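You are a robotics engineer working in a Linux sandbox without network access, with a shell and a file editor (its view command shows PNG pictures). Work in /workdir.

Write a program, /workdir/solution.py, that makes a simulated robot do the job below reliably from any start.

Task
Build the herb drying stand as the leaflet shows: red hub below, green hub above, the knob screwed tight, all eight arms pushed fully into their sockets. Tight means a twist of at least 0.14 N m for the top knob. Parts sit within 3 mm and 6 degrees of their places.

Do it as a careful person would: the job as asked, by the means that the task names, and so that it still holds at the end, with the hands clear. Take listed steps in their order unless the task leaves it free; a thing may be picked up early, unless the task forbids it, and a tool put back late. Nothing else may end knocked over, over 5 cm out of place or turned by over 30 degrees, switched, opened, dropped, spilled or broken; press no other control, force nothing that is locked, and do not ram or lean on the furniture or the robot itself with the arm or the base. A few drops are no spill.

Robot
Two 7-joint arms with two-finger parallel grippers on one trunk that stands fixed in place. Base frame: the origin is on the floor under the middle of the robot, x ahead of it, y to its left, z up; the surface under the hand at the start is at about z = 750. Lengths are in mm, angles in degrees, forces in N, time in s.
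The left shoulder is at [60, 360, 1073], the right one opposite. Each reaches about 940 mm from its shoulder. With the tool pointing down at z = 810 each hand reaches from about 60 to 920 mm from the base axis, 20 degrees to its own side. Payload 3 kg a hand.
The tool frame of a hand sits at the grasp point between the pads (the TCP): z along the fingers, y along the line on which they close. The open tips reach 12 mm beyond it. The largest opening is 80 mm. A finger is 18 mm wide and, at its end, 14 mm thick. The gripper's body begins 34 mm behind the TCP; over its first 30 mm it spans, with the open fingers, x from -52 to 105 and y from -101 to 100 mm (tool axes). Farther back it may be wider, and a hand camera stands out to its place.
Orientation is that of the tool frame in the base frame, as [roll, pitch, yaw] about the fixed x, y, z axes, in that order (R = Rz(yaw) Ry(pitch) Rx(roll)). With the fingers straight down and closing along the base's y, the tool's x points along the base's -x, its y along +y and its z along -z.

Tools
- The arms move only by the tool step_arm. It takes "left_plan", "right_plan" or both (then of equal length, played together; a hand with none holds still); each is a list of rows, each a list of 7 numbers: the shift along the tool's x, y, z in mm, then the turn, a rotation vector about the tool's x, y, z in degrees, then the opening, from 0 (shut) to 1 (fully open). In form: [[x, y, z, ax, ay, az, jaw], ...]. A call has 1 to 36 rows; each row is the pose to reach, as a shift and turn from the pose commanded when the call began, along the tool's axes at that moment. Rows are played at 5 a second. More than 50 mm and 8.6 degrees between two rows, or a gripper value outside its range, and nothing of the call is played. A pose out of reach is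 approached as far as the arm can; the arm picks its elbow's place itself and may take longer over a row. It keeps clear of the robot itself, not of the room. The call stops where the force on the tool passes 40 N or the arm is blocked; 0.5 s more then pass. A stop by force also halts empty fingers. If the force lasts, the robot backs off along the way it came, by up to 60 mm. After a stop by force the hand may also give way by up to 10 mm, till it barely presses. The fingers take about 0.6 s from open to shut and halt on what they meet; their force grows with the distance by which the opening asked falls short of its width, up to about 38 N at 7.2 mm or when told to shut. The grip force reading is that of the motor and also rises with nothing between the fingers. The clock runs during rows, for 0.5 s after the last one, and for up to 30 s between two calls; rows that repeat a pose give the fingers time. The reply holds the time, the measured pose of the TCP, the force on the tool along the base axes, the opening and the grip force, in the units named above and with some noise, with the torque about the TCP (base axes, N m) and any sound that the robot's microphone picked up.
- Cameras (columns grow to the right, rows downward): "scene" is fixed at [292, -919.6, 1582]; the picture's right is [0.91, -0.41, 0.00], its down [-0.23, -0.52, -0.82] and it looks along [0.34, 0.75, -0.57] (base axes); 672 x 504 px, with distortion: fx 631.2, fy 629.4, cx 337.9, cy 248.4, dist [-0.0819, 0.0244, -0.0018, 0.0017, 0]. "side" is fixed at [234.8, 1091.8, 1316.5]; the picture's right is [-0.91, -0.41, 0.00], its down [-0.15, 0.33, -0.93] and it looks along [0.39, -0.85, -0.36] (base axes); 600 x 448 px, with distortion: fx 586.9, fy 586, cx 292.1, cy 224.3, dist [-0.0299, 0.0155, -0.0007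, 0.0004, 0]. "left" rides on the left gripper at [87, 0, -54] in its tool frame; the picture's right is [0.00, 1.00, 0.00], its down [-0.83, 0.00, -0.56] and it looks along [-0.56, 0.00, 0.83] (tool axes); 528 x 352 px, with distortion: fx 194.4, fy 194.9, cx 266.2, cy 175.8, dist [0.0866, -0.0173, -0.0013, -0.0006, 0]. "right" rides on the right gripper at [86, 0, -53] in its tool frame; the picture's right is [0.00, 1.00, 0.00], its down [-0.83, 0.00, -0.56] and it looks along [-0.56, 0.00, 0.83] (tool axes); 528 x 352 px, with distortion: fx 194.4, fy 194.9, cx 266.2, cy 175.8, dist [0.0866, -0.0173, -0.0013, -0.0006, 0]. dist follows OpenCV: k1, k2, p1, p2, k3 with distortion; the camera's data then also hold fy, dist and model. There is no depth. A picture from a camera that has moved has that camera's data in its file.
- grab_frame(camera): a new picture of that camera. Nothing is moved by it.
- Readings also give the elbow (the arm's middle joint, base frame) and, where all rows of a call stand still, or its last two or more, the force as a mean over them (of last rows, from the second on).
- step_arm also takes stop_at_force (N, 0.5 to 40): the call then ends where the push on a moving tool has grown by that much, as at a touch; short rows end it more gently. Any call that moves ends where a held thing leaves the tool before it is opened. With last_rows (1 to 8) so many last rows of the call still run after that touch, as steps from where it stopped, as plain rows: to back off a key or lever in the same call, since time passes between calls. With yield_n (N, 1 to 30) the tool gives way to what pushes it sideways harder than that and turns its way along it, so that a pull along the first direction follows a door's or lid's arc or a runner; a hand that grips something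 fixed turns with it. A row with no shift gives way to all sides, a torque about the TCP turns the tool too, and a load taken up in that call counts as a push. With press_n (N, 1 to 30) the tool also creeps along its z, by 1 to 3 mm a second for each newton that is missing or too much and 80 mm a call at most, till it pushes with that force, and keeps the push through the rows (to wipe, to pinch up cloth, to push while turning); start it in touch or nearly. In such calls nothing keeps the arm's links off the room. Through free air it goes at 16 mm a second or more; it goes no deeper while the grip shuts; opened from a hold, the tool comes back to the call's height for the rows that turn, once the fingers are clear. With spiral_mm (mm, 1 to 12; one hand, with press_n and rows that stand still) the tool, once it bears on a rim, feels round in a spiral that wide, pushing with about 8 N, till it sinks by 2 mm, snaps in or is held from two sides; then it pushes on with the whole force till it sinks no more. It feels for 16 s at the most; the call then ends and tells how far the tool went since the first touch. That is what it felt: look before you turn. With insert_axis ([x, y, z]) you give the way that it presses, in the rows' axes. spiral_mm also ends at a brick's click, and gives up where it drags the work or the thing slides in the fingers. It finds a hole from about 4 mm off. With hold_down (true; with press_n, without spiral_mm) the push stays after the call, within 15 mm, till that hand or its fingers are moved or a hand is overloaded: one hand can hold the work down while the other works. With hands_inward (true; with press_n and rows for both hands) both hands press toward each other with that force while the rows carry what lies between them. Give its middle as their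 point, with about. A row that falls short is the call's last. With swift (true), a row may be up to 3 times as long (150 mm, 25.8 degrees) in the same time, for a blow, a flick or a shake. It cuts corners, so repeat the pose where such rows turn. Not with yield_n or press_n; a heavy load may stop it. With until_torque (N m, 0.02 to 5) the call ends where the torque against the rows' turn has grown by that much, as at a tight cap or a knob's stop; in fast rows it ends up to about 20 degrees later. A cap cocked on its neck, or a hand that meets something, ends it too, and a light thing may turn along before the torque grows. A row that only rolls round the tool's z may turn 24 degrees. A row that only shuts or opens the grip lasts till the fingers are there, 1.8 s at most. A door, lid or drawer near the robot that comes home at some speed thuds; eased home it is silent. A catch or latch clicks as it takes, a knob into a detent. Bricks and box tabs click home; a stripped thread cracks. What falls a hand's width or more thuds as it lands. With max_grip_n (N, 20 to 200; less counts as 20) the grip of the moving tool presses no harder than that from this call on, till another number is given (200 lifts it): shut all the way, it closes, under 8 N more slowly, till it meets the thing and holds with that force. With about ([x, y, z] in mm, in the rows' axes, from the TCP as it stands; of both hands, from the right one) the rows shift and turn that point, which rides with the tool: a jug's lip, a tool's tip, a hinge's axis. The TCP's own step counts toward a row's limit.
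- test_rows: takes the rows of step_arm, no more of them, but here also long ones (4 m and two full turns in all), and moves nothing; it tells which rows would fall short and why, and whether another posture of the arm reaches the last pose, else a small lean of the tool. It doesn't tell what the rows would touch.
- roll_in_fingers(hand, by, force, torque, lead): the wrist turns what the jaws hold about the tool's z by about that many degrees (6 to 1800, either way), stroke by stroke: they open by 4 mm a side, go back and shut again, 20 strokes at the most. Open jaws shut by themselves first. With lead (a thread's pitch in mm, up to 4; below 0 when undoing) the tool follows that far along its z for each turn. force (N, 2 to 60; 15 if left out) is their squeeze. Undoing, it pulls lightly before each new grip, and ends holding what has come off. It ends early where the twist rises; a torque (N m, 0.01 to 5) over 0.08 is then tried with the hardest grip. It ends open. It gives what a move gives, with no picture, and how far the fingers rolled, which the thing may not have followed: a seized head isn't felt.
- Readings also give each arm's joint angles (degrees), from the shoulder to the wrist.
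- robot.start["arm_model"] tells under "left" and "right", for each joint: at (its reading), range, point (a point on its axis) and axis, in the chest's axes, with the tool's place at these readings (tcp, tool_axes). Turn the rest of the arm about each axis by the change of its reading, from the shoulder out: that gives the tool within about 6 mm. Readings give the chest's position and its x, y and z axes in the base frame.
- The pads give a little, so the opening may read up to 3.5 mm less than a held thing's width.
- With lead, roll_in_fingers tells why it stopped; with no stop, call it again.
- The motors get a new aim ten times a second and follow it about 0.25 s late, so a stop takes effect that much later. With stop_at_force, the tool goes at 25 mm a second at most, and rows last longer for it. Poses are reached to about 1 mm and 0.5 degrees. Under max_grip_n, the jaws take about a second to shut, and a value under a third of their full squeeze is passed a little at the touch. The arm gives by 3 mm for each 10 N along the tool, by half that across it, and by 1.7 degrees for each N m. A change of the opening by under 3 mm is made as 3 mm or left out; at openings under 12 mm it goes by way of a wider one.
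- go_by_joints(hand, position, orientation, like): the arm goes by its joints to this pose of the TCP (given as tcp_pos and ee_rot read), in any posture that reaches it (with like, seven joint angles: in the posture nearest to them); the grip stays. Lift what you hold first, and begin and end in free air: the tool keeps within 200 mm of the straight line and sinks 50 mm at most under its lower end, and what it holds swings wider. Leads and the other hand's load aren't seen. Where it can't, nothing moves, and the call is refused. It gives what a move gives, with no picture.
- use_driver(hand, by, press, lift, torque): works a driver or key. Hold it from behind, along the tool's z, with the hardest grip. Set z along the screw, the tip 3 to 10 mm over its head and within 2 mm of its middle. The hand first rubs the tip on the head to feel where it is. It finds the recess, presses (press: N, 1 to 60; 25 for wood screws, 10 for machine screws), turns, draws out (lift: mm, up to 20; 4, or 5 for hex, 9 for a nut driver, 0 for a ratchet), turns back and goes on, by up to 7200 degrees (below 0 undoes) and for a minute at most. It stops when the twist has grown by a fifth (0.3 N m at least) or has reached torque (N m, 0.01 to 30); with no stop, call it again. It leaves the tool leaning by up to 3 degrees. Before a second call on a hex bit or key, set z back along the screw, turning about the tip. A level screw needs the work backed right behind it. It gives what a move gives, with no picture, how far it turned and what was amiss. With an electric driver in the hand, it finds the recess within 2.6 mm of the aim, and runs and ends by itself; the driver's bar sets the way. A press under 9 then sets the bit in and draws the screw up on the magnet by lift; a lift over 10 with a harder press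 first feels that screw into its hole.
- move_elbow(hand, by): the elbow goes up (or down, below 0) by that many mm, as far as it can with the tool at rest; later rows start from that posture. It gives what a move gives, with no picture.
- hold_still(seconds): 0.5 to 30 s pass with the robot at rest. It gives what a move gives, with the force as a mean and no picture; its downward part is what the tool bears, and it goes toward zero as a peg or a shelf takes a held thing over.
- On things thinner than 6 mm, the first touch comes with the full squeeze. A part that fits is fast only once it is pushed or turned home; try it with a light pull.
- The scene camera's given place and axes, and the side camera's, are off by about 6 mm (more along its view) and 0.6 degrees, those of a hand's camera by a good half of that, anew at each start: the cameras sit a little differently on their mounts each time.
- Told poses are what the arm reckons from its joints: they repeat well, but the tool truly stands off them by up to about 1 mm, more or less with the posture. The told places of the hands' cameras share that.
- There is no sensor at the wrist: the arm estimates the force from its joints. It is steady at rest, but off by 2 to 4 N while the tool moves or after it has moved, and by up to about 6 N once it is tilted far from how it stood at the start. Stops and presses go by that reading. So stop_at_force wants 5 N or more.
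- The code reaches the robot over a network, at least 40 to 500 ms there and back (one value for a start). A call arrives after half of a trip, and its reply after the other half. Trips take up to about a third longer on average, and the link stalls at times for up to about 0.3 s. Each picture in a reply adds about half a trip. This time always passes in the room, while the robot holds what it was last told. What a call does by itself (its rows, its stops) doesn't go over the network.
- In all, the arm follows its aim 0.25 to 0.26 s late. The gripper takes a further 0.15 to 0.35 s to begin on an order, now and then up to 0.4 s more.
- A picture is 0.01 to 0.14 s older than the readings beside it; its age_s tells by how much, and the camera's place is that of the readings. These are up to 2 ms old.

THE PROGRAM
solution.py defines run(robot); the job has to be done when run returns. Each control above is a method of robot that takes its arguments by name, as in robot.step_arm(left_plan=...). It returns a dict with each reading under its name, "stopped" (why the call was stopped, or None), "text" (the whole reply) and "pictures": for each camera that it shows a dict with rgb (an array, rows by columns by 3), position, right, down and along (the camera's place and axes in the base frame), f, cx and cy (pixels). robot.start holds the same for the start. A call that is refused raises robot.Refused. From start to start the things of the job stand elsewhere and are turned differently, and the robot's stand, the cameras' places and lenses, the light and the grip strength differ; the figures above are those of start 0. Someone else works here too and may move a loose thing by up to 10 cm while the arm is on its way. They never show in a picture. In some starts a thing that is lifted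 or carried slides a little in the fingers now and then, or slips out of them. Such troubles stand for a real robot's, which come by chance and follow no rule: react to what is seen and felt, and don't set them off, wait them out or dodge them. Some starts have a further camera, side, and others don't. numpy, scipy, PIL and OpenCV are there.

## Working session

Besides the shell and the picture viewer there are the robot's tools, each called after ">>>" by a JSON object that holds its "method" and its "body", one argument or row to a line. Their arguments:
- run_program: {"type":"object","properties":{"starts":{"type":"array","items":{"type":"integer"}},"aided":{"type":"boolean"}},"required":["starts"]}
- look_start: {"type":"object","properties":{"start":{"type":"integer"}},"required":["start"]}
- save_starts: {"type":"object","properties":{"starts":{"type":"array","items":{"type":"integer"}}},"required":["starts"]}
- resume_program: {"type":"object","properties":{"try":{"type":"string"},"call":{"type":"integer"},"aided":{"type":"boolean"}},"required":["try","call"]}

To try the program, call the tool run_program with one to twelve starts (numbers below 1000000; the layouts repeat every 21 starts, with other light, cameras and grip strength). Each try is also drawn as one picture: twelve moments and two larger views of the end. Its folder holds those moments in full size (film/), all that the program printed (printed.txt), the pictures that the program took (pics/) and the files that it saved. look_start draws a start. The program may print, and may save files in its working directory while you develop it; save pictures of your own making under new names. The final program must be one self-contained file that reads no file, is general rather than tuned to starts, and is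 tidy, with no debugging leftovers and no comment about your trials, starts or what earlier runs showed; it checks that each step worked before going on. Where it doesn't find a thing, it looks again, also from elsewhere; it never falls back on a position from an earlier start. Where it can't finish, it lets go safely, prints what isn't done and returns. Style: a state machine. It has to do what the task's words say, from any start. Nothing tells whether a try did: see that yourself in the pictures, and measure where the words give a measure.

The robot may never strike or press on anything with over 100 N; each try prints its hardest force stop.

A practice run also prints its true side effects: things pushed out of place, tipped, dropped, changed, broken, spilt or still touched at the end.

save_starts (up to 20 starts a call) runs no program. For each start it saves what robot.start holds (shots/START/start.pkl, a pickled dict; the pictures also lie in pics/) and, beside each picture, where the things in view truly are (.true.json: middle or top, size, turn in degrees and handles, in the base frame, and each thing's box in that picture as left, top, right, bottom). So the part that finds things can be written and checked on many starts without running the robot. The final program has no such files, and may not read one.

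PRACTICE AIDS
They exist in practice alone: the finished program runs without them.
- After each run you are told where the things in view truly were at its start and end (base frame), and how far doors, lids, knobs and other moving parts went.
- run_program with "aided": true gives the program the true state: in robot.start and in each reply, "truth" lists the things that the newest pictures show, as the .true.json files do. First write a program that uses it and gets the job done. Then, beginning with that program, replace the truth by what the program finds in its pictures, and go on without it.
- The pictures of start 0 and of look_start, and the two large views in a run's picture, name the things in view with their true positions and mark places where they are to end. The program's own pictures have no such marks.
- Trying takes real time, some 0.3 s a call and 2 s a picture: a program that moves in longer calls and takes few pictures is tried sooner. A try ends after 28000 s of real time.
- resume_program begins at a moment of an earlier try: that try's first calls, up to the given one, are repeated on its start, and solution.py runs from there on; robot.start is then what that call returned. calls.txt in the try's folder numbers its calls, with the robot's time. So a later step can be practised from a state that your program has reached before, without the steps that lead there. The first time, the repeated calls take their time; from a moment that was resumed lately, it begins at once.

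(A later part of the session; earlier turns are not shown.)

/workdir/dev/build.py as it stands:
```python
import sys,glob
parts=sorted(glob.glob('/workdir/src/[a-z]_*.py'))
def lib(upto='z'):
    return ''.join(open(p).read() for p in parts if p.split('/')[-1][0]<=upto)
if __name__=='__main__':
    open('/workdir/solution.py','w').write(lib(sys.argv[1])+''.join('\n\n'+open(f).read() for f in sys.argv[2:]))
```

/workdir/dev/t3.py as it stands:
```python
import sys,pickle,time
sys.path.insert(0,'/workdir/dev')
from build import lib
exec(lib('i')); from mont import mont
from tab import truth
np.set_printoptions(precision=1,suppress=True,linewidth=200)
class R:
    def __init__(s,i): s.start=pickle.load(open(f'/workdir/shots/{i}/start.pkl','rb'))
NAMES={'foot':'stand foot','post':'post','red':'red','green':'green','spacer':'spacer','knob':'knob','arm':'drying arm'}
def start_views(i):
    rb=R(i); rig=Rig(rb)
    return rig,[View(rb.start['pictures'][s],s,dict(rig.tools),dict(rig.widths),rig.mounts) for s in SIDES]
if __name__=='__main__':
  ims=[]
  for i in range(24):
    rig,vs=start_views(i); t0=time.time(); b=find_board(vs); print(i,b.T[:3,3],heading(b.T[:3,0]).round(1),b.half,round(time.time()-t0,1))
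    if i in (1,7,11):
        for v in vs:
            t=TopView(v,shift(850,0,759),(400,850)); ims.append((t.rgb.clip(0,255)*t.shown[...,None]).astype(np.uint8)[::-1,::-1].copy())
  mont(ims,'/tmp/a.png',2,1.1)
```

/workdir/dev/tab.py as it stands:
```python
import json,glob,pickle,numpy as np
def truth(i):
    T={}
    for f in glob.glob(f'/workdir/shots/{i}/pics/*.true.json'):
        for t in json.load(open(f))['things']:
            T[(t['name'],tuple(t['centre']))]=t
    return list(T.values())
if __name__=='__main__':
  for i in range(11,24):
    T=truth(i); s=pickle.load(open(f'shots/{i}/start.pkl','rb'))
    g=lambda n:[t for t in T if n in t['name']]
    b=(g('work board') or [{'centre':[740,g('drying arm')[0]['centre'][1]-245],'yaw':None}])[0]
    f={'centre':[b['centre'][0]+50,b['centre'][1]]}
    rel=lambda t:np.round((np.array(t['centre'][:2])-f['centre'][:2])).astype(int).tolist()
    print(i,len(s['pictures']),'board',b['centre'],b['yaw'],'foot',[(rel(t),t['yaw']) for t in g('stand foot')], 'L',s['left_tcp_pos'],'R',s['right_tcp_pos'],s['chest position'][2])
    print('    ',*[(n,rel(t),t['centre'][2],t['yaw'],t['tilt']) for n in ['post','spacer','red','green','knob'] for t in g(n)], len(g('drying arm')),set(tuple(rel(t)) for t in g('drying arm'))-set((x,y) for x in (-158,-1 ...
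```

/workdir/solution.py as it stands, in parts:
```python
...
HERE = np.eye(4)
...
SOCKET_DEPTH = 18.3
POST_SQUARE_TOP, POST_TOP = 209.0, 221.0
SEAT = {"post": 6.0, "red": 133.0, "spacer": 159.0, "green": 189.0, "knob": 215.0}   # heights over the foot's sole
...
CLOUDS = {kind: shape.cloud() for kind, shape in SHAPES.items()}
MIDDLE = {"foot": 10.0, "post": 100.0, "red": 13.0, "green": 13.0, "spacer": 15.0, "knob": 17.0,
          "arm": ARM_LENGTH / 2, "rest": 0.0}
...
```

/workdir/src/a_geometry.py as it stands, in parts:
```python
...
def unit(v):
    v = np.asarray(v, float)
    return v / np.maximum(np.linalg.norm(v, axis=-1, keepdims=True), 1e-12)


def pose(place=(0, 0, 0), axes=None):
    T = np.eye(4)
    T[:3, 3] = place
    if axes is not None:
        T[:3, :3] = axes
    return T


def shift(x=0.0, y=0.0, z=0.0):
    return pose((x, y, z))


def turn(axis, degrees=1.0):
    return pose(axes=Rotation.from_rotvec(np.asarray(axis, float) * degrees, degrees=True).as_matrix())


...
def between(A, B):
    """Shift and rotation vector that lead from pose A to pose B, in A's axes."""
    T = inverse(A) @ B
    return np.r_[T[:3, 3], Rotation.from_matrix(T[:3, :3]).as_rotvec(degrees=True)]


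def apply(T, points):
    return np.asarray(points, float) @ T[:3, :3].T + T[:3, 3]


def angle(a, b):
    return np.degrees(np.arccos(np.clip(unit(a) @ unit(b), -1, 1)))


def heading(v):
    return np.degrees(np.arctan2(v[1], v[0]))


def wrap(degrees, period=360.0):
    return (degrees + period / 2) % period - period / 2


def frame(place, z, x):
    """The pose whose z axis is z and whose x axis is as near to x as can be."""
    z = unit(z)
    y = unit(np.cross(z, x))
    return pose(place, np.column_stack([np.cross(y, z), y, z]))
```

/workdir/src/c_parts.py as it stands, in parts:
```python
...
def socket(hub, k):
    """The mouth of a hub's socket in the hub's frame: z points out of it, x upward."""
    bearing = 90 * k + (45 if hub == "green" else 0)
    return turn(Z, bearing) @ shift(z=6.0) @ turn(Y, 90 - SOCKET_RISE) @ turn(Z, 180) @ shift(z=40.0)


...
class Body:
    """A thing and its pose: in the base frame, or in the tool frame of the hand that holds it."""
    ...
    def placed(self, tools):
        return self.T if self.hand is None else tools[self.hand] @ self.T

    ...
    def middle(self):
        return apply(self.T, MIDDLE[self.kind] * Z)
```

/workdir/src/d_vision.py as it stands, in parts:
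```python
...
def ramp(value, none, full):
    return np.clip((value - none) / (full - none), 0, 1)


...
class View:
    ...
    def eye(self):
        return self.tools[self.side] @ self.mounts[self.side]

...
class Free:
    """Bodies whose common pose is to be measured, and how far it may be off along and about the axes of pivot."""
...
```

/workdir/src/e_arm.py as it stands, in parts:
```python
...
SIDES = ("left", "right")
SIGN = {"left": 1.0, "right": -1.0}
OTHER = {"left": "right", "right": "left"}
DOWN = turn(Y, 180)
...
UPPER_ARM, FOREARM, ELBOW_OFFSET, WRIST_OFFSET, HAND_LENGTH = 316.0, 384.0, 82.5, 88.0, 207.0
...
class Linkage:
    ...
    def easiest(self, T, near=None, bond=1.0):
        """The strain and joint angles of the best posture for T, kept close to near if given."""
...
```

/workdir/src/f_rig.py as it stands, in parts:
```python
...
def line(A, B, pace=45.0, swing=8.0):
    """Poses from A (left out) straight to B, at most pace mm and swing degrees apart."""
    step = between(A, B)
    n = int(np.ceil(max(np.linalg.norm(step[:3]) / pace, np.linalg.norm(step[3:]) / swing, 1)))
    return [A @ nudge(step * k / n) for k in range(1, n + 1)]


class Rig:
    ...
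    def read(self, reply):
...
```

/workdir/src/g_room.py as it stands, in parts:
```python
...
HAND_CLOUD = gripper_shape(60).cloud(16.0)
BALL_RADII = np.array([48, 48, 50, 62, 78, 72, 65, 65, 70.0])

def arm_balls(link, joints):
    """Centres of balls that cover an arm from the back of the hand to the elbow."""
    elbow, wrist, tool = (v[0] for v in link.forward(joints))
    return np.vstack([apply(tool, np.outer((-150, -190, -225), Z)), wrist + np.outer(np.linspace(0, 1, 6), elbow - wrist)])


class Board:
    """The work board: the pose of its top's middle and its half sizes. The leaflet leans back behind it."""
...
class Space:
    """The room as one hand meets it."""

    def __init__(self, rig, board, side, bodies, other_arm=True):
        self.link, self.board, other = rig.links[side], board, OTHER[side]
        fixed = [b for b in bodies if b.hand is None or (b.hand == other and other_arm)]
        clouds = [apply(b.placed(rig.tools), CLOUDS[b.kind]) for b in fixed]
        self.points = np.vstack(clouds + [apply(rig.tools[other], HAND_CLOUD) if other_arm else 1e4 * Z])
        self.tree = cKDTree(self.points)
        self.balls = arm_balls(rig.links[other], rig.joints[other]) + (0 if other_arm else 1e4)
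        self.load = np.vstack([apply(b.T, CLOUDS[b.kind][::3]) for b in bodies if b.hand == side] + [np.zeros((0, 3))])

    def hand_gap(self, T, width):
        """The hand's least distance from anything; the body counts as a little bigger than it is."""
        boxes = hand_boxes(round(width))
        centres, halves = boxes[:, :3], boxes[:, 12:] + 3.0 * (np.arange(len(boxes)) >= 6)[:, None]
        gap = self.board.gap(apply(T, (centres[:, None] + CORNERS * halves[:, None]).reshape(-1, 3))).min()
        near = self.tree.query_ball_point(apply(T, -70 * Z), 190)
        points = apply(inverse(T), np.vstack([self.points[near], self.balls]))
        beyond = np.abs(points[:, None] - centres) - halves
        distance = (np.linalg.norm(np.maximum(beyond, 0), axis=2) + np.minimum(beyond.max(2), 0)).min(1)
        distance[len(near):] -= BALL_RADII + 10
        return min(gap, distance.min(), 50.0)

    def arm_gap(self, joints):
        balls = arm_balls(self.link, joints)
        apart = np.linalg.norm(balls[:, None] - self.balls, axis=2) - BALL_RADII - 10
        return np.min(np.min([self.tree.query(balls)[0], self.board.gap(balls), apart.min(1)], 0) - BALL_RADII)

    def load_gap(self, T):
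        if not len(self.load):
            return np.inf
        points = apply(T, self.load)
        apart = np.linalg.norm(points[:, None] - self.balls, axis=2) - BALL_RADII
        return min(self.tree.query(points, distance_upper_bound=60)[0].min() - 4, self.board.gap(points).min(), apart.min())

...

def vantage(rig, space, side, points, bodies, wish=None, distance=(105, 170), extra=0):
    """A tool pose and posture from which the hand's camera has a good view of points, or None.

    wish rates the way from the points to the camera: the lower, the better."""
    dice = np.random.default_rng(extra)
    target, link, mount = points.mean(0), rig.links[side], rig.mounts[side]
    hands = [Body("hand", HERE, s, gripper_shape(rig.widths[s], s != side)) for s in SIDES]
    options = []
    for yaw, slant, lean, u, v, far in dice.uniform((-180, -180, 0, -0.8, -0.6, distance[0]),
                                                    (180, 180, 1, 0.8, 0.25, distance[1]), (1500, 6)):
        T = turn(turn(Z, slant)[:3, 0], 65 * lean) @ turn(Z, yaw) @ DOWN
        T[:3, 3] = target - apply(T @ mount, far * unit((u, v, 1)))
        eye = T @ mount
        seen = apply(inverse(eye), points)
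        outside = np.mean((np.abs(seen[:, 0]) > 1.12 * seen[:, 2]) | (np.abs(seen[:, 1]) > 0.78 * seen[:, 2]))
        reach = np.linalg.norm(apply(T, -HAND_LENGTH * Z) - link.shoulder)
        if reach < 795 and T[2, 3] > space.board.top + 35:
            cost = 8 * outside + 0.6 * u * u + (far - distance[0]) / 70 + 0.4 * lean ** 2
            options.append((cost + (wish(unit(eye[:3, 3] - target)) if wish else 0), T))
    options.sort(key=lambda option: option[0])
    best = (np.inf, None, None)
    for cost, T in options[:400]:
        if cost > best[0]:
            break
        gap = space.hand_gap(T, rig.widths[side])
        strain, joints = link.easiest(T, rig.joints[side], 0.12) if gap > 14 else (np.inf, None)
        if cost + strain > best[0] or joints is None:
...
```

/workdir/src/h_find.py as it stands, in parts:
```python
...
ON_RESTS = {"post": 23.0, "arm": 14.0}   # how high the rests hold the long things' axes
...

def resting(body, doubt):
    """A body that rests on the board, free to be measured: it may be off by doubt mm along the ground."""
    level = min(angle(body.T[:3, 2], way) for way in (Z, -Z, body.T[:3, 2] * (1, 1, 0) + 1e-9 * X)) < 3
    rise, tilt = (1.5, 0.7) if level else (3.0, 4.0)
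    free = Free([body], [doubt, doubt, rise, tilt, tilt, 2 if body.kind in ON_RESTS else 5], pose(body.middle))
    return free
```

```bash
cd /workdir; python3 - <<'E'
p='src/h_find.py'; s=open(p).read()
a=s.index('def resting(')
s=s[:a]+'''def resting(body, doubt):
    """A body at rest, free to be measured: it may be off by doubt mm along the ground."""
    axis = body.T[:3, 2]
    rise, tilt = (1.5, 1.0) if abs(wrap(angle(axis, Z), 90)) < 3 else (3.0, 4.0)
    roll = 12 if body.kind == "post" else tilt
    return Free([body], [doubt, doubt, rise, roll, tilt, 2 if body.kind in ON_RESTS else 5], frame(body.middle, Z, axis + 1e-3 * X))
'''
open(p,'w').write(s)

p='src/g_room.py'; s=open(p).read()
s=s.replace('''    """The room as one hand meets it."""

    def __init__(self, rig, board, side, bodies, other_arm=True):
        self.link, self.board, other = rig.links[side], board, OTHER[side]
        fixed = [b for b in bodies if b.hand is None or (b.hand == other and other_arm)]
        clouds = [apply(b.placed(rig.tools), CLOUDS[b.kind]) for b in fixed]
        self.points = np.vstack(clouds + [apply(rig.tools[other], HAND_CLOUD) if other_arm else 1e4 * Z])
        self.tree = cKDTree(self.points)
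        self.balls = arm_balls(rig.links[other], rig.joints[other]) + (0 if other_arm else 1e4)
        self.load''','''    """The room as one hand meets it; the other hand counts at each of the tool poses in visits."""

    def __init__(self, rig, board, side, bodies, visits):
        self.link, self.board, other = rig.links[side], board, OTHER[side]
        carried = np.vstack([HAND_CLOUD] + [apply(b.T, CLOUDS[b.kind]) for b in bodies if b.hand == other])
        clouds = [apply(b.T, CLOUDS[b.kind]) for b in bodies if b.hand is None] + [apply(T, carried) for T in visits]
        self.points = np.vstack(clouds + [FAR_AWAY])
        self.tree = cKDTree(self.points)
        balls = arm_balls(rig.links[other], rig.joints[other]) - rig.tools[other][:3, 3]
        self.balls = np.vstack([balls + place for place in [T[:3, 3] for T in visits] or [FAR_AWAY]])
        self.radii = np.resize(BALL_RADII, len(self.balls)) + 10
        self.load''')
s=s.replace("distance[len(near):] -= BALL_RADII + 10","distance[len(near):] -= self.radii")
s=s.replace("apart = np.linalg.norm(balls[:, None] - self.balls, axis=2) - BALL_RADII - 10","apart = np.linalg.norm(balls[:, None] - self.balls, axis=2) - self.radii")
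s=s.replace("apart = np.linalg.norm(points[:, None] - self.balls, axis=2) - BALL_RADII","apart = np.linalg.norm(points[:, None] - self.balls, axis=2) - self.radii")
s=s.replace("BALL_RADII = np","FAR_AWAY = 1e4 * Z\nBALL_RADII = np")
s=s.replace('''    wish rates the way from the points to the camera: the lower, the better."""''','''    wish rates the way from the points to the camera, and the tool's pose: the lower, the better."""''')
s=s.replace("(wish(unit(eye[:3, 3] - target)) if wish else 0)","wish(unit(eye[:3, 3] - target), T)").replace("wish=None, distance=(105, 170), extra=0):","wish, distance, seed):").replace("default_rng(extra)","default_rng(seed)")
open(p,'w').write(s)
E
git init -q . 2>/dev/null; mv src/i_bench.py src/j_bench.py
cat > src/i_plan.py <<'E'


# ----------------------------------------------------------------------------
# Planning: which hand holds a thing where, so that it can be both taken and put in place
# ----------------------------------------------------------------------------

OPENING = {"foot": 60, "post": 38, "red": 66, "green": 66, "spacer": 48, "knob": 46, "arm": 30}
GRIP_WIDTH = {"foot": 41.7, "post": 21.6, "red": 42.8, "green": 42.8, "spacer": 29.4, "knob": 27.9, "arm": 11.1}
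APPROACH, LIFT = 45.0, 50.0


@lru_cache(maxsize=None)
def grasps(kind):
    """Tool poses, in a thing's frame, at which it can be held, each with a cost."""
    def around(heights, yaws, leans, depths, cost):
        return [(cost(z, abs(lean), depth), shift(z=z) @ turn(Z, yaw) @ turn(Y, sign * lean) @ DOWN @ shift(z=-depth))
                for z, yaw, lean, depth in product(heights, yaws, leans, depths) for sign in (1, -1)[:1 + (lean > 0)]]

    circle = np.arange(0, 360, 15)
    if kind in HUBS:
        return around([12], np.arange(0, 360, 90) + 45 * (kind == "red"), np.arange(0, 46, 7.5), [5],
                      lambda z, lean, depth: (lean / 32) ** 4)
    if kind == "spacer":
        return around([22, 17], circle, np.arange(0, 76, 15), [0], lambda z, lean, depth: (lean / 70) ** 2 + (z < 20) / 2)
    if kind == "knob":
        return around([18], circle, np.arange(0, 76, 15), [0], lambda z, lean, depth: (lean / 50) ** 2)
    if kind == "foot":
        return around([32], circle, [0, 7, 14, 21], [0], lambda z, lean, depth: (lean / 30) ** 2)
    if kind == "post":
        return around([88], circle, np.arange(55, 106, 10), [0], lambda z, lean, depth: ((lean - 85) / 35) ** 2)
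    return around([50, 65, 80, 95], circle, np.arange(50, 111, 10), [3, 7.3],
                  lambda z, lean, depth: ((lean - 85) / 40) ** 2 + ((z - 70) / 35) ** 2 + 2 * (depth > 5))


def relabelled(body):
    """The poses that a thing can as well be said to have."""
    ends = [HERE]
    if body.kind in ("spacer", "arm"):
        ends.append(shift(z=2 * MIDDLE[body.kind]) @ turn(X, 180))
    T = body.T
    if body.kind in ("spacer", "knob", "arm") and abs(T[2, 2]) < 0.9:
        T = frame(T[:3, 3], T[:3, 2], Z)
    return [T @ end for end in ends]


class Goal(NamedTuple):
    """Where a thing is let go, the pose from which it goes straight there, and what speaks against this choice."""
    T: np.ndarray
    before: np.ndarray
    cost: float = 0.0


class Plan(NamedTuple):
    cost: float
    side: str
    T: np.ndarray        # the thing's pose before it is taken
    grasp: np.ndarray
    goal: Goal


class Reach:
    """What it costs a hand to stand at tool poses, with a given opening."""

    def __init__(self, space, opening):
        self.space, self.opening, self.known = space, opening, {}

    def __call__(self, T):
        key = tuple(np.round(T[:3, 1:].ravel() * np.tile((50, 50, 1), 3)).astype(int))
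        if key not in self.known:
            self.known[key] = self.rate(T)
        return self.known[key]

    def rate(self, T):
        if T[2, 2] > 0.3 or np.linalg.norm(apply(T, -HAND_LENGTH * Z) - self.space.link.shoulder) > 810:
            return np.inf, None
        gap = self.space.hand_gap(T, self.opening)
        strain, joints = self.space.link.easiest(T) if gap > 1 else (np.inf, None)
        if joints is None or self.space.arm_gap(joints) < 0:
            return np.inf, None
        return strain + 2 * ramp(gap, 5, 1), joints

    def along(self, poses):
        """The greatest cost on straight ways through the poses."""
        return max(self(T)[0] for A, B in zip(poses, poses[1:]) for T in [A] + line(A, B, 16))


def best_goal(reach, grasp, goals, start, limit=np.inf):
    """The cost and the goal to which a thing in this grasp is best taken from the posture start."""
    options = []
    for goal in goals:
        if goal.cost < limit:
            cost, joints = reach(goal.T @ grasp)
            if joints is not None:
                options.append((cost, goal.cost + np.sum(((joints - start) / 220) ** 2), goal))
    best = limit, None
    for cost, extra, goal in sorted(options, key=lambda option: option[0] + option[1]):
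        if cost + extra >= best[0]:
            break
        T = goal.T @ grasp
        cost = extra + (cost + reach.along([goal.before @ grasp, T, T @ shift(z=-APPROACH)])) / 2
        if cost < best[0]:
            best = cost, goal
    return best


def make_plan(bench, body, goals, lift=LIFT * Z, avoid=()):
    """The easiest way for a hand to take a thing to one of the goals, or None; avoid lists grasps that failed."""
    best = None
    for side in sorted(SIDES, key=lambda side: -SIGN[side] * body.middle[1]):
        taking = Reach(bench.space(side, visits=[]), OPENING[body.kind])
        carrying = Reach(bench.space(side, body, visits=[]), OPENING[body.kind])
        options = []
        for T, (cost, grasp) in product(relabelled(body), grasps(body.kind)):
            tool = T @ grasp
            if tool[2, 2] < -0.45 or body.middle[2] > bench.board.top + 60:
                cost += sum(2 * np.exp(-np.sum((between(tool, other) / 15) ** 2)) for other in avoid)
                options.append((cost + taking(tool)[0], cost, T, grasp))
        for least, cost, T, grasp in sorted(options, key=first):
            if least >= (best.cost if best else np.inf):
                break
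            tool = T @ grasp
            rest, goal = best_goal(carrying, grasp, goals, taking(tool)[1], (best.cost if best else np.inf) - least)
            if goal is not None:
                worst = max(taking.along([tool @ shift(z=-APPROACH), tool]), carrying.along([tool, pose(lift) @ tool]))
                total = (least + cost + worst) / 2 + rest
                if total < (best.cost if best else np.inf):
                    best = Plan(total, side, T, grasp, goal)
    return best


class Joint(NamedTuple):
    """How a part goes on its host, down its own z."""
    host: str
    seat: np.ndarray     # the part's place in the host's frame
    entry: float         # how far above that place the two meet
    headings: int        # in how many ways it fits round its axis
    releases: tuple      # how far above its place it may be let go


def on_post(kind):
    return shift(z=SEAT[kind] - SEAT["post"])


def in_socket(hub, k):
    return Joint(hub, socket(hub, k) @ shift(z=-SOCKET_DEPTH), SOCKET_DEPTH, 24, (0,))


JOINTS = {"post": Joint("foot", shift(z=SEAT["post"]), 22.0, 4, (0,)),
          "red": Joint("post", on_post("red"), POST_TOP - on_post("red")[2, 3], 4, (1, 12, 24, 36, 48)),
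          "spacer": Joint("post", on_post("spacer"), POST_TOP - on_post("spacer")[2, 3], 24, (1, 12, 24)),
          "green": Joint("post", on_post("green"), POST_TOP - on_post("green")[2, 3], 4, (1,)),
          "knob": Joint("post", on_post("knob"), 12.0, 24, (7.1,)),
          **{f"{hub} arm {k + 1}": in_socket(hub, k) for hub in HUBS for k in range(4)}}
HOVER = 5.0


def kind_of(name):
    return "arm" if "arm" in name else name


def seat_goals(joint, host):
    """The ways in which a part can be put on its host at the pose host."""
    seats = [host @ joint.seat @ turn(Z, 360 * k / joint.headings) for k in range(joint.headings)]
    return [Goal(T @ shift(z=release), T @ shift(z=joint.entry + HOVER + 25), release / 30)
            for T in seats for release in joint.releases]
E
cat > dev/t5.py <<'E'
from t3 import *
from scipy.spatial.transform import Rotation as Rot
FY=[50,-50,-50,-100,-50,-150,0,50,50,-50,-50,-150,-50,0,0,-100,-100,0,-50,50,0]
def world(i):
    fy=FY[i%21]; T=truth(i); B={}
    board=Board(shift(740,fy,759),(150,420))
    B['foot']=Body('foot',shift(790,fy,759)); B['post']=Body('post',shift(850,fy+351.5,782)@turn(X,90))
    for k in ('red','green','spacer','knob'):
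        t=[t for t in T if NAMES[k] in t['name']][0]; h=16 if k=='knob' else MIDDLE[k]
        B[k]=Body(k,pose(t['centre'])@turn(Y,t['tilt'])@turn(Z,t['yaw'])@shift(z=-h))
    for j,x in enumerate((632,678,724,770)):
        for s in SIDES:
            A=frame((x,fy+SIGN[s]*180,773),SIGN[s]*Y,Z); B[f'{s}{j}']=Body('arm',A)
            for z in (20,110): B[f'rest{s}{j}{z}']=Body('rest',A@shift(z=z))
    for z in (10,175): B[f'restp{z}']=Body('rest',frame(apply(B['post'].T,z*Z)-9*Z,-Y,Z))
    return board,B
class FB:
    def space(s,side,*skip,visits): return Space(s.rig,s.board,side,[b for b in s.B.values() if b not in skip],visits)
def desc(p):
    if p is None: return 'NONE'
    G=p.grasp; t=p.T@G; g=p.goal.T@G
    return f'{p.side[0]} c{p.cost:.1f} lean{angle(-G[:3,2],Z):.0f} z{G[2,3]:.0f} tilt{angle(-t[:3,2],Z):.0f}/{angle(-g[:3,2],Z):.0f} rel{p.goal.cost*30:.0f}'
if __name__=='__main__':
  dx=float(sys.argv[1]); what=sys.argv[2]
  for i in map(int,sys.argv[3:]):
    b=FB(); b.rig=Rig(R(i)); b.board,b.B=world(i); B=b.B; fy=FY[i]
    d=unit(np.array([60,360*(1 if fy>0 else -1),0])-[790,fy,0]); B['foot'].T=pose(d*dx)@B['foot'].T
    print('start',i,'fy',fy,'knob strain',[round(min(b.rig.links[s].easiest(B['foot'].T@shift(z=240)@turn(Z,y)@DOWN)[0] for y in range(0,360,30)),1) for s in SIDES])
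    for name,j in JOINTS.items():
        t0=time.time(); goals=seat_goals(j,B[j.host].T)
        if 'arm' in name:
            if what=='p': break
            c=[k for k in B if k[:-1] in SIDES]; c=[min([k for k in c if k[:-1]==s],key=lambda k:-int(k[-1])) for s in SIDES if any(k[:-1]==s for k in c)]
            ps=[(make_plan(b,B[k],goals),k) for k in c]; print('  ',name,round(heading((B[j.host].T@j.seat)[:3,2])),[desc(p) for p,k in ps],round(time.time()-t0,1))
            p,k=min(ps,key=lambda t:t[0].cost if t[0] else 99); B[name]=B.pop(k)
        elif what=='p':
            p=make_plan(b,B[name],goals); print('  ',name,B[name].middle,desc(p),round(time.time()-t0,1))
        B[name].T=B[j.host].T@j.seat
E
cd dev; (python3 t5.py 0 p 0 1 4 5 6 7 > /tmp/o1 2>&1 & python3 t5.py 0 p 8 11 15 19 13 3 > /tmp/o2 2>&1; wait); cat /tmp/o1 /tmp/o2
```

```text
start 0 fy 50 knob strain [inf, inf]
   post [850.  301.5 782. ] l c2.2 lean85 z88 tilt16/85 rel0 0.3
   red [ 878. -111.  772.] r c5.2 lean30 z16 tilt30/30 rel48 0.1
   spacer [606.  18. 774.] l c1.0 lean15 z22 tilt15/15 rel24 3.7
   green [ 874. -289.  772.] r c2.4 lean23 z17 tilt23/23 rel1 0.2
   knob [660. -70. 776.] l c1.0 lean15 z18 tilt15/15 rel7 2.3
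start 1 fy -50 knob strain [inf, inf]
   post [850.  201.5 782. ] l c2.5 lean85 z88 tilt16/85 rel0 0.3
   red [ 739. -167.  772.] r c3.8 lean8 z17 tilt8/8 rel48 0.6
   spacer [645. -20. 774.] r c1.0 lean15 z22 tilt15/15 rel24 4.1
   green [ 901. -289.  769.] NONE 0.1
   knob [ 826. -144.  776.] r c1.1 lean15 z18 tilt15/15 rel7 0.8
start 4 fy -50 knob strain [inf, inf]
   post [850.  201.5 782. ] l c2.5 lean85 z88 tilt16/85 rel0 0.4
   red [ 900. -201.  769.] NONE 0.2
   spacer [610.  -2. 774.] r c1.0 lean15 z22 tilt15/15 rel24 3.3
   green [ 882. -345.  772.] r c1.5 lean15 z17 tilt15/15 rel1 0.1
   knob [ 733. -149.  776.] r c0.9 lean15 z18 tilt15/15 rel7 1.6
start 5 fy -150 knob strain [inf, np.float64(0.0)]
   post [850.  101.5 782. ] l c6.5 lean85 z88 tilt16/85 rel0 0.4
   red [ 838. -300.  772.] r c3.6 lean0 z17 tilt0/0 rel48 0.4
   spacer [ 616. -152.  774.] r c0.9 lean15 z22 tilt15/15 rel24 3.5
   green [ 908. -440.  767.] NONE 0.0
   knob [ 679. -287.  776.] r c0.5 lean0 z18 tilt0/0 rel7 1.6
start 6 fy 0 knob strain [inf, inf]
   post [850.  251.5 782. ] l c2.4 lean85 z88 tilt16/85 rel0 0.3
   red [ 903. -122.  768.] NONE 0.0
   spacer [659.  -6. 774.] l c1.1 lean15 z22 tilt15/15 rel24 3.8
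   green [ 854. -308.  772.] r c1.4 lean15 z17 tilt15/15 rel1 0.2
   knob [ 682. -138.  776.] r c1.1 lean15 z18 tilt15/15 rel7 1.8
start 7 fy 50 knob strain [inf, inf]
   post [850.  301.5 782. ] l c2.2 lean85 z88 tilt16/85 rel0 0.4
   red [658. -23. 772.] l c3.9 lean8 z17 tilt8/8 rel48 0.8
   spacer [638.  70. 774.] l c1.0 lean15 z22 tilt15/15 rel24 4.3
   green [ 837. -295.  772.] r c2.2 lean22 z17 tilt22/22 rel1 0.3
   knob [908.  85. 767.] NONE 0.3
start 8 fy 50 knob strain [inf, inf]
   post [850.  301.5 782. ] l c2.2 lean85 z88 tilt16/85 rel0 0.3
   red [858. -90. 772.] r c4.8 lean22 z17 tilt22/22 rel48 0.1
   spacer [630.  47. 774.] l c1.0 lean15 z22 tilt15/15 rel24 3.9
   green [ 902. -226.  769.] NONE 0.0
   knob [662. -91. 776.] l c1.0 lean15 z18 tilt15/15 rel7 2.0
start 11 fy -150 knob strain [inf, np.float64(0.0)]
   post [850.  101.5 782. ] l c6.4 lean85 z88 tilt16/85 rel0 0.3
   red [ 903. -272.  768.] NONE 0.0
   spacer [ 617. -138.  774.] r c1.0 lean15 z22 tilt15/15 rel24 3.2
   green [ 847. -455.  772.] r c0.7 lean8 z17 tilt8/8 rel1 0.2
   knob [ 721. -274.  776.] r c0.5 lean0 z18 tilt0/0 rel7 1.9
start 15 fy -100 knob strain [inf, np.float64(0.6)]
   post [850.  151.5 782. ] l c3.1 lean85 z88 tilt16/85 rel0 0.3
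   red [ 838. -250.  772.] r c3.8 lean8 z17 tilt8/8 rel48 0.4
   spacer [ 648. -136.  774.] r c1.0 lean15 z22 tilt15/15 rel24 4.2
   green [ 911. -418.  765.] r c3.4 lean30 z16 tilt22/30 rel1 0.1
   knob [ 691. -231.  776.] r c0.9 lean15 z18 tilt15/15 rel7 2.7
start 19 fy 50 knob strain [np.float64(4.0), inf]
   post [850.  301.5 782. ] l c2.2 lean85 z88 tilt16/85 rel0 0.3
   red [845. -91. 772.] r c4.7 lean23 z17 tilt23/23 rel48 0.2
   spacer [616.  56. 774.] l c1.0 lean15 z22 tilt15/15 rel24 3.5
   green [ 906. -268.  768.] NONE 0.0
   knob [687. -84. 776.] l c1.0 lean15 z18 tilt15/15 rel7 2.0
start 13 fy 0 knob strain [inf, inf]
   post [850.  251.5 782. ] l c2.4 lean85 z88 tilt16/85 rel0 0.3
   red [ 635. -114.  772.] r c4.1 lean15 z17 tilt15/15 rel48 0.6
   spacer [655.  40. 774.] r c1.1 lean15 z22 tilt15/15 rel24 3.9
   green [ 752. -367.  772.] r c1.5 lean15 z17 tilt15/15 rel1 0.3
   knob [ 719. -149.  776.] r c1.1 lean15 z18 tilt15/15 rel7 1.4
start 3 fy -100 knob strain [inf, np.float64(0.6)]
   post [850.  151.5 782. ] l c3.1 lean85 z88 tilt16/85 rel0 0.3
   red [ 838. -250.  772.] r c3.8 lean8 z17 tilt8/8 rel48 0.4
   spacer [612. -74. 774.] r c1.0 lean15 z22 tilt15/15 rel24 3.4
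   green [ 884. -424.  772.] r c1.7 lean15 z17 tilt15/15 rel1 0.1
   knob [ 667. -154.  776.] r c1.0 lean15 z18 tilt15/15 rel7 3.1
```

```bash
cd /workdir; python3 - <<'E'
p='src/i_plan.py'; s=open(p).read()
a=s.index('OPENING = {'); b=s.index('def relabelled')
s=s[:a]+'''APPROACH, LIFT = 45.0, 50.0


class Grasp(NamedTuple):
    T: np.ndarray        # the tool's pose in the thing's frame
    width: float         # what the opening reads when the thing is held
    cost: float

    @property
    def opening(self):
        return self.width + 18


@lru_cache(maxsize=None)
def grasps(kind):
    """The ways in which a thing can be held."""
    def around(base, width, leans, cost, yaws=range(0, 360, 15), depth=0.0):
        """Across base's z, with the hand leaning away from that axis."""
        return [Grasp(base @ turn(Z, yaw) @ turn(Y, sign * lean) @ DOWN @ shift(z=-depth), width, cost(lean))
                for yaw, lean in product(yaws, leans) for sign in (1, -1)[:1 + (lean > 0)]]

    if kind in HUBS:
        notches = np.arange(0, 360, 90) + 45 * (kind == "red")
        found = around(shift(z=12), 42.8, np.arange(0, 38, 7.5), lambda lean: (lean / 32) ** 4, notches, 5)
        for k in range(4):
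            found += around(socket(kind, k) @ shift(z=-8), 17.6, range(30, 101, 10), lambda lean: 1.2 + ((lean - 60) / 50) ** 2, depth=2)
        return found
    if kind == "spacer":
        return around(shift(z=20), 29.4, range(0, 76, 15), lambda lean: (lean / 70) ** 2)
    if kind == "knob":
        return around(shift(z=18), 27.9, range(0, 76, 15), lambda lean: (lean / 50) ** 2)
    if kind == "foot":
        return around(shift(z=32), 41.7, range(0, 22, 7), lambda lean: (lean / 30) ** 2)
    if kind == "post":
        return around(shift(z=88), 21.6, range(55, 106, 10), lambda lean: ((lean - 85) / 35) ** 2)
    return [grasp for z, depth in product((50, 65, 80, 95), (3, 7.3)) for grasp in
            around(shift(z=z), 11.1, range(50, 111, 10), lambda lean: ((lean - 85) / 40) ** 2 + ((z - 70) / 35) ** 2 + 2 * (depth > 5), depth=depth)]


'''+s[b:]
s=s.replace("    grasp: np.ndarray\n","    grasp: Grasp\n")
a=s.index('class Reach:'); b=s.index('class Joint(')
s=s[:a]+'''class Reach:
    """What it costs a hand to stand at tool poses."""

    def __init__(self, space):
        self.space, self.known = space, {}

    def __call__(self, T, opening):
        key = opening, *np.round(T[:3, 1:].ravel() * np.tile((50, 50, 1), 3)).astype(int)
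        if key not in self.known:
            self.known[key] = self.rate(T, opening)
        return self.known[key]

    def rate(self, T, opening):
        if T[2, 2] > 0.3 or np.linalg.norm(apply(T, -HAND_LENGTH * Z) - self.space.link.shoulder) > 810:
            return np.inf, None
        strain, joints = self.space.link.easiest(T)
        gap = self.space.hand_gap(T, opening) if joints is not None else 0
        if gap < 1 or self.space.arm_gap(joints) < 0:
            return np.inf, None
        return strain + 2 * ramp(gap, 4, 1), joints

    def along(self, poses, opening):
        """The greatest cost on straight ways through the poses."""
        return max(self(T, opening)[0] for A, B in zip(poses, poses[1:]) for T in [A] + line(A, B, 16))


def best_goal(reach, grasp, goals, start, limit=np.inf):
    """The cost and the goal to which a thing in this grasp is best taken from the posture start."""
    options = []
    for goal in goals:
        if goal.cost < limit:
            cost, joints = reach(goal.T @ grasp.T, grasp.opening)
            if joints is not None:
                options.append((cost, goal.cost + np.sum(((joints - start) / 220) ** 2), goal))
    best = limit, None
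    for cost, extra, goal in sorted(options, key=lambda option: option[0] + option[1]):
        if cost + extra >= best[0]:
            break
        T = goal.T @ grasp.T
        cost = extra + (cost + reach.along([goal.before @ grasp.T, T, T @ shift(z=-APPROACH)], grasp.opening)) / 2
        if cost < best[0]:
            best = cost, goal
    return best


def make_plan(bench, body, goals, lift=LIFT * Z, avoid=()):
    """The easiest way for a hand to take a thing to one of the goals, or None; avoid lists tool poses that failed."""
    best = Plan(np.inf, None, None, None, None)
    for side in sorted(SIDES, key=lambda side: -SIGN[side] * body.middle[1]):
        taking, carrying = Reach(bench.space(side, visits=[])), Reach(bench.space(side, body, visits=[]))
        options = []
        for T, grasp in product(relabelled(body), grasps(body.kind)):
            tool = T @ grasp.T
            if grasp.cost < best.cost and (tool[2, 2] < -0.45 or tool[2, 3] > bench.board.top + 60):
                cost = grasp.cost + sum(2 * np.exp(-np.sum((between(tool, other) / 15) ** 2)) for other in avoid)
                options.append((cost + taking(tool, grasp.opening)[0], cost, T, grasp))
        for least, cost, T, grasp in sorted(options, key=first):
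            if least >= best.cost:
                break
            tool = T @ grasp.T
            rest, goal = best_goal(carrying, grasp, goals, taking(tool, grasp.opening)[1], best.cost - least)
            if goal is not None:
                worst = max(taking.along([tool @ shift(z=-APPROACH), tool], grasp.opening),
                            carrying.along([tool, pose(lift) @ tool], grasp.width))
                best = min(best, Plan((least + cost + worst) / 2 + rest, side, T, grasp, goal), key=first)
    return best if best.side else None


'''+s[b:]
open(p,'w').write(s)
p='dev/t5.py'; s=open(p).read()
s=s.replace("G=p.grasp;","G=p.grasp.T;").replace("rel{p.goal.cost*30:.0f}'","rel{p.goal.cost*30:.0f} w{p.grasp.width:.0f}'")
s=s.replace("        elif what=='p':","        elif what=='p' and name not in ('spacer',):")
open(p,'w').write(s)
E
cd dev; export OMP_NUM_THREADS=1 OPENBLAS_NUM_THREADS=1; (python3 t5.py 0 p 0 1 4 5 6 7 8 11 15 19 > /tmp/o1 2>&1 & python3 t5.py 0 a 13 5 > /tmp/o2 2>&1; wait); grep -v "knob \[\|post \[" /tmp/o1; cat /tmp/o2
```

```text
start 0 fy 50 knob strain [inf, inf]
   red [ 878. -111.  772.] r c5.2 lean30 z16 tilt30/30 rel48 w43 0.9
   green [ 874. -289.  772.] r c2.2 lean23 z17 tilt23/23 rel1 w43 0.8
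start 1 fy -50 knob strain [inf, inf]
   red [ 739. -167.  772.] r c3.2 lean8 z17 tilt8/8 rel48 w43 3.7
   green [ 901. -289.  769.] r c2.7 lean46 z16 tilt31/46 rel1 w18 0.5
start 4 fy -50 knob strain [inf, inf]
   red [ 900. -201.  769.] r c2.9 lean43 z16 tilt20/43 rel1 w18 0.7
   green [ 882. -345.  772.] r c1.2 lean15 z17 tilt15/15 rel1 w43 0.6
start 5 fy -150 knob strain [inf, np.float64(0.0)]
   red [ 838. -300.  772.] r c3.1 lean8 z17 tilt8/8 rel48 w43 2.1
   green [ 908. -440.  767.] r c3.7 lean28 z16 tilt12/28 rel1 w18 0.4
start 6 fy 0 knob strain [inf, inf]
   red [ 903. -122.  768.] r c3.9 lean46 z16 tilt27/46 rel1 w18 0.7
   green [ 854. -308.  772.] r c1.1 lean15 z17 tilt15/15 rel1 w43 0.8
start 7 fy 50 knob strain [inf, inf]
   red [658. -23. 772.] l c3.3 lean8 z17 tilt8/8 rel48 w43 3.8
   green [ 837. -295.  772.] r c2.0 lean22 z17 tilt22/22 rel1 w43 1.0
start 8 fy 50 knob strain [inf, inf]
   red [858. -90. 772.] r c4.2 lean22 z17 tilt22/22 rel48 w43 1.2
   green [ 902. -226.  769.] r c1.8 lean37 z16 tilt17/37 rel1 w18 0.4
start 11 fy -150 knob strain [inf, np.float64(0.0)]
   red [ 903. -272.  768.] r c2.1 lean35 z16 tilt16/35 rel12 w18 0.8
   green [ 847. -455.  772.] r c0.2 lean8 z17 tilt8/8 rel1 w43 1.0
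start 15 fy -100 knob strain [inf, np.float64(0.6)]
   red [ 838. -250.  772.] r c3.1 lean8 z17 tilt8/8 rel48 w43 1.9
   green [ 911. -418.  765.] r c3.1 lean30 z16 tilt22/30 rel1 w43 0.4
start 19 fy 50 knob strain [np.float64(4.0), inf]
   red [845. -91. 772.] r c3.5 lean15 z16 tilt15/15 rel24 w18 1.5
   green [ 906. -268.  768.] r c1.9 lean35 z16 tilt19/35 rel1 w18 0.4
start 13 fy 0 knob strain [inf, inf]
   red arm 1 0 ['NONE', 'NONE'] 7.8
   red arm 2 90 ['l c0.5 lean80 z81 tilt10/15 rel0 w11', 'r c0.9 lean90 z80 tilt0/61 rel0 w11'] 7.1
   red arm 3 180 ['l c0.6 lean90 z80 tilt0/61 rel0 w11', 'r c0.5 lean90 z80 tilt0/61 rel0 w11'] 6.4
   red arm 4 -90 ['l c0.9 lean90 z80 tilt0/61 rel0 w11', 'r c0.5 lean80 z81 tilt10/15 rel0 w11'] 6.7
   green arm 1 45 ['l c0.1 lean90 z65 tilt0/33 rel0 w11', 'l c8.1 lean60 z84 tilt30/70 rel0 w11'] 7.2
   green arm 2 135 ['l c0.4 lean90 z65 tilt0/33 rel0 w11', 'r c0.2 lean90 z65 tilt0/21 rel0 w11'] 6.1
   green arm 3 -135 ['l c0.3 lean90 z65 tilt0/21 rel0 w11', 'r c0.4 lean90 z65 tilt0/33 rel0 w11'] 6.0
   green arm 4 -45 ['r c0.1 lean90 z65 tilt0/33 rel0 w11'] 2.5
start 5 fy -150 knob strain [inf, np.float64(0.0)]
   red arm 1 0 ['NONE', 'NONE'] 7.6
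   red arm 2 90 ['l c0.6 lean80 z81 tilt10/30 rel0 w11', 'r c0.9 lean80 z81 tilt10/44 rel0 w11'] 7.0
   red arm 3 180 ['r c0.5 lean90 z80 tilt0/61 rel0 w11', 'r c0.5 lean90 z80 tilt0/61 rel0 w11'] 7.7
   red arm 4 -90 ['r c0.6 lean80 z81 tilt10/5 rel0 w11', 'r c0.5 lean80 z81 tilt10/15 rel0 w11'] 8.5
   green arm 1 45 ['r c2.0 lean100 z79 tilt10/39 rel0 w11', 'r c1.3 lean100 z79 tilt10/39 rel0 w11'] 10.3
   green arm 2 135 ['r c0.5 lean90 z65 tilt0/15 rel0 w11', 'r c0.2 lean90 z65 tilt0/21 rel0 w11'] 7.2
   green arm 3 -135 ['r c0.2 lean90 z65 tilt0/15 rel0 w11'] 4.4
   green arm 4 -45 ['r c0.3 lean90 z65 tilt0/21 rel0 w11'] 4.2
```

```bash
cd /workdir/dev; cat > t6.py <<'E'
from t5 import *
for i in map(int,sys.argv[1:]):
  for dx,dy,rot in ((0,0,22),(0,0,-22),(20,0,22),(20,0,-22),(42,0,0),(42,0,22),(42,0,-22),(38,18,0),(38,-18,0)):
    b=FB(); b.rig=Rig(R(i)); b.board,b.B=world(i); B=b.B; fy=FY[i]
    B['foot'].T=shift(-dx,dy)@B['foot'].T@turn(Z,rot)
    out=[f'fy {fy} shift {dx},{dy} rot {rot} knob',[round(float(min(b.rig.links[s].easiest(B['foot'].T@shift(z=240)@turn(Z,y)@DOWN)[0] for y in range(0,360,30))),1) for s in SIDES]]
    out.append(desc(make_plan(b,B['post'],seat_goals(JOINTS['post'],B['foot'].T))))
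    for name,j in JOINTS.items():
        if 'arm' not in name: B[name].T=B[j.host].T@j.seat
    j=JOINTS['red arm 1']; out+=[desc(make_plan(b,B[k],seat_goals(j,B['red'].T))) for k in ('left3',)]
    print(*out,flush=True)
E
export OMP_NUM_THREADS=1 OPENBLAS_NUM_THREADS=1; (python3 t6.py 0 13 1 > /tmp/o1 2>&1 & python3 t6.py 3 5 > /tmp/o2 2>&1; wait); cat /tmp/o1 /tmp/o2
```

```text
fy 50 shift 0,0 rot 22 knob [inf, inf] l c2.6 lean85 z88 tilt5/85 rel0 w22 l c2.1 lean90 z80 tilt0/61 rel0 w11
fy 50 shift 0,0 rot -22 knob [inf, inf] l c3.2 lean85 z88 tilt16/85 rel0 w22 NONE
fy 50 shift 20,0 rot 22 knob [0.6, inf] l c2.6 lean85 z88 tilt5/85 rel0 w22 l c1.2 lean80 z66 tilt10/59 rel0 w11
fy 50 shift 20,0 rot -22 knob [0.6, inf] l c2.1 lean85 z88 tilt16/85 rel0 w22 NONE
fy 50 shift 42,0 rot 0 knob [0.0, inf] l c2.3 lean85 z88 tilt16/85 rel0 w22 l c3.8 lean100 z79 tilt10/64 rel0 w11
fy 50 shift 42,0 rot 22 knob [0.0, inf] l c2.6 lean85 z88 tilt5/85 rel0 w22 l c0.8 lean80 z66 tilt10/59 rel0 w11
fy 50 shift 42,0 rot -22 knob [0.0, inf] l c2.0 lean85 z88 tilt16/85 rel0 w22 NONE
fy 50 shift 38,18 rot 0 knob [0.0, inf] l c2.3 lean85 z88 tilt16/85 rel0 w22 l c3.9 lean100 z79 tilt10/64 rel0 w11
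fy 50 shift 38,-18 rot 0 knob [0.2, inf] l c2.3 lean85 z88 tilt16/85 rel0 w22 l c4.5 lean100 z79 tilt10/64 rel0 w11
fy 0 shift 0,0 rot 22 knob [inf, inf] l c2.8 lean85 z88 tilt16/85 rel0 w22 l c2.3 lean90 z65 tilt0/61 rel0 w11
fy 0 shift 0,0 rot -22 knob [inf, inf] l c3.5 lean85 z88 tilt16/85 rel0 w22 NONE
fy 0 shift 20,0 rot 22 knob [inf, inf] l c2.8 lean85 z88 tilt16/85 rel0 w22 l c1.7 lean80 z66 tilt10/59 rel0 w11
fy 0 shift 20,0 rot -22 knob [inf, inf] l c2.5 lean85 z88 tilt16/85 rel0 w22 NONE
fy 0 shift 42,0 rot 0 knob [0.7, 0.7] l c2.4 lean85 z88 tilt16/85 rel0 w22 l c6.4 lean100 z79 tilt10/64 rel0 w11
fy 0 shift 42,0 rot 22 knob [0.7, 0.7] l c2.9 lean85 z88 tilt16/85 rel0 w22 l c0.9 lean80 z66 tilt10/59 rel0 w11
fy 0 shift 42,0 rot -22 knob [0.7, 0.7] l c2.2 lean85 z88 tilt16/85 rel0 w22 NONE
fy 0 shift 38,18 rot 0 knob [0.4, 2.4] l c2.4 lean85 z88 tilt16/85 rel0 w22 l c6.3 lean100 z79 tilt10/64 rel0 w11
fy 0 shift 38,-18 rot 0 knob [2.4, 0.4] l c2.4 lean85 z88 tilt16/85 rel0 w22 l c11.3 lean110 z79 tilt20/82 rel0 w11
fy -50 shift 0,0 rot 22 knob [inf, inf] l c3.0 lean85 z88 tilt16/85 rel0 w22 l c5.4 lean100 z79 tilt10/64 rel0 w11
fy -50 shift 0,0 rot -22 knob [inf, inf] l c3.5 lean85 z88 tilt16/85 rel0 w22 NONE
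fy -50 shift 20,0 rot 22 knob [inf, 0.6] l c3.0 lean85 z88 tilt16/85 rel0 w22 l c2.2 lean90 z65 tilt0/61 rel0 w11
fy -50 shift 20,0 rot -22 knob [inf, 0.6] l c3.5 lean85 z88 tilt16/85 rel0 w22 NONE
fy -50 shift 42,0 rot 0 knob [inf, 0.0] l c2.6 lean85 z88 tilt16/85 rel0 w22 NONE
fy -50 shift 42,0 rot 22 knob [inf, 0.0] l c3.1 lean85 z88 tilt16/85 rel0 w22 l c1.3 lean80 z66 tilt10/59 rel0 w11
fy -50 shift 42,0 rot -22 knob [inf, 0.0] l c2.5 lean85 z88 tilt16/85 rel0 w22 NONE
fy -50 shift 38,18 rot 0 knob [inf, 0.2] l c2.5 lean85 z88 tilt16/85 rel0 w22 NONE
fy -50 shift 38,-18 rot 0 knob [inf, 0.0] l c2.6 lean85 z88 tilt16/85 rel0 w22 NONE
fy -100 shift 0,0 rot 22 knob [inf, 0.6] l c3.4 lean85 z88 tilt16/85 rel0 w22 NONE
fy -100 shift 0,0 rot -22 knob [inf, 0.6] l c3.9 lean85 z88 tilt16/85 rel0 w22 NONE
fy -100 shift 20,0 rot 22 knob [inf, 0.0] l c3.5 lean85 z88 tilt16/85 rel0 w22 l c5.1 lean90 z65 tilt0/61 rel0 w11
fy -100 shift 20,0 rot -22 knob [inf, 0.0] l c3.9 lean85 z88 tilt16/85 rel0 w22 NONE
fy -100 shift 42,0 rot 0 knob [inf, 0.0] l c3.0 lean85 z88 tilt16/85 rel0 w22 NONE
fy -100 shift 42,0 rot 22 knob [inf, 0.0] l c3.6 lean85 z88 tilt16/85 rel0 w22 l c2.1 lean90 z80 tilt0/61 rel0 w11
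fy -100 shift 42,0 rot -22 knob [inf, 0.0] l c3.8 lean85 z88 tilt16/85 rel0 w22 NONE
fy -100 shift 38,18 rot 0 knob [inf, 0.0] l c3.0 lean85 z88 tilt16/85 rel0 w22 NONE
fy -100 shift 38,-18 rot 0 knob [inf, 0.0] l c3.0 lean85 z88 tilt16/85 rel0 w22 NONE
fy -150 shift 0,0 rot 22 knob [inf, 0.0] l c5.5 lean85 z88 tilt16/85 rel0 w22 NONE
fy -150 shift 0,0 rot -22 knob [inf, 0.0] l c6.0 lean85 z88 tilt16/85 rel0 w22 r c7.8 lean90 z80 tilt15/61 rel0 w11
fy -150 shift 20,0 rot 22 knob [inf, 0.0] l c5.1 lean85 z88 tilt16/85 rel0 w22 NONE
fy -150 shift 20,0 rot -22 knob [inf, 0.0] l c5.4 lean85 z88 tilt16/85 rel0 w22 r c7.3 lean90 z50 tilt15/104 rel0 w11
fy -150 shift 42,0 rot 0 knob [inf, 0.0] l c4.5 lean85 z88 tilt16/85 rel0 w22 NONE
fy -150 shift 42,0 rot 22 knob [inf, 0.0] l c5.3 lean85 z88 tilt16/85 rel0 w22 l c5.3 lean90 z65 tilt0/61 rel0 w11
fy -150 shift 42,0 rot -22 knob [inf, 0.0] l c5.3 lean85 z88 tilt16/85 rel0 w22 r c7.2 lean90 z50 tilt15/104 rel0 w11
fy -150 shift 38,18 rot 0 knob [inf, 0.0] l c4.5 lean85 z88 tilt16/85 rel0 w22 NONE
fy -150 shift 38,-18 rot 0 knob [inf, 0.0] l c4.7 lean85 z88 tilt16/85 rel0 w22 NONE
```

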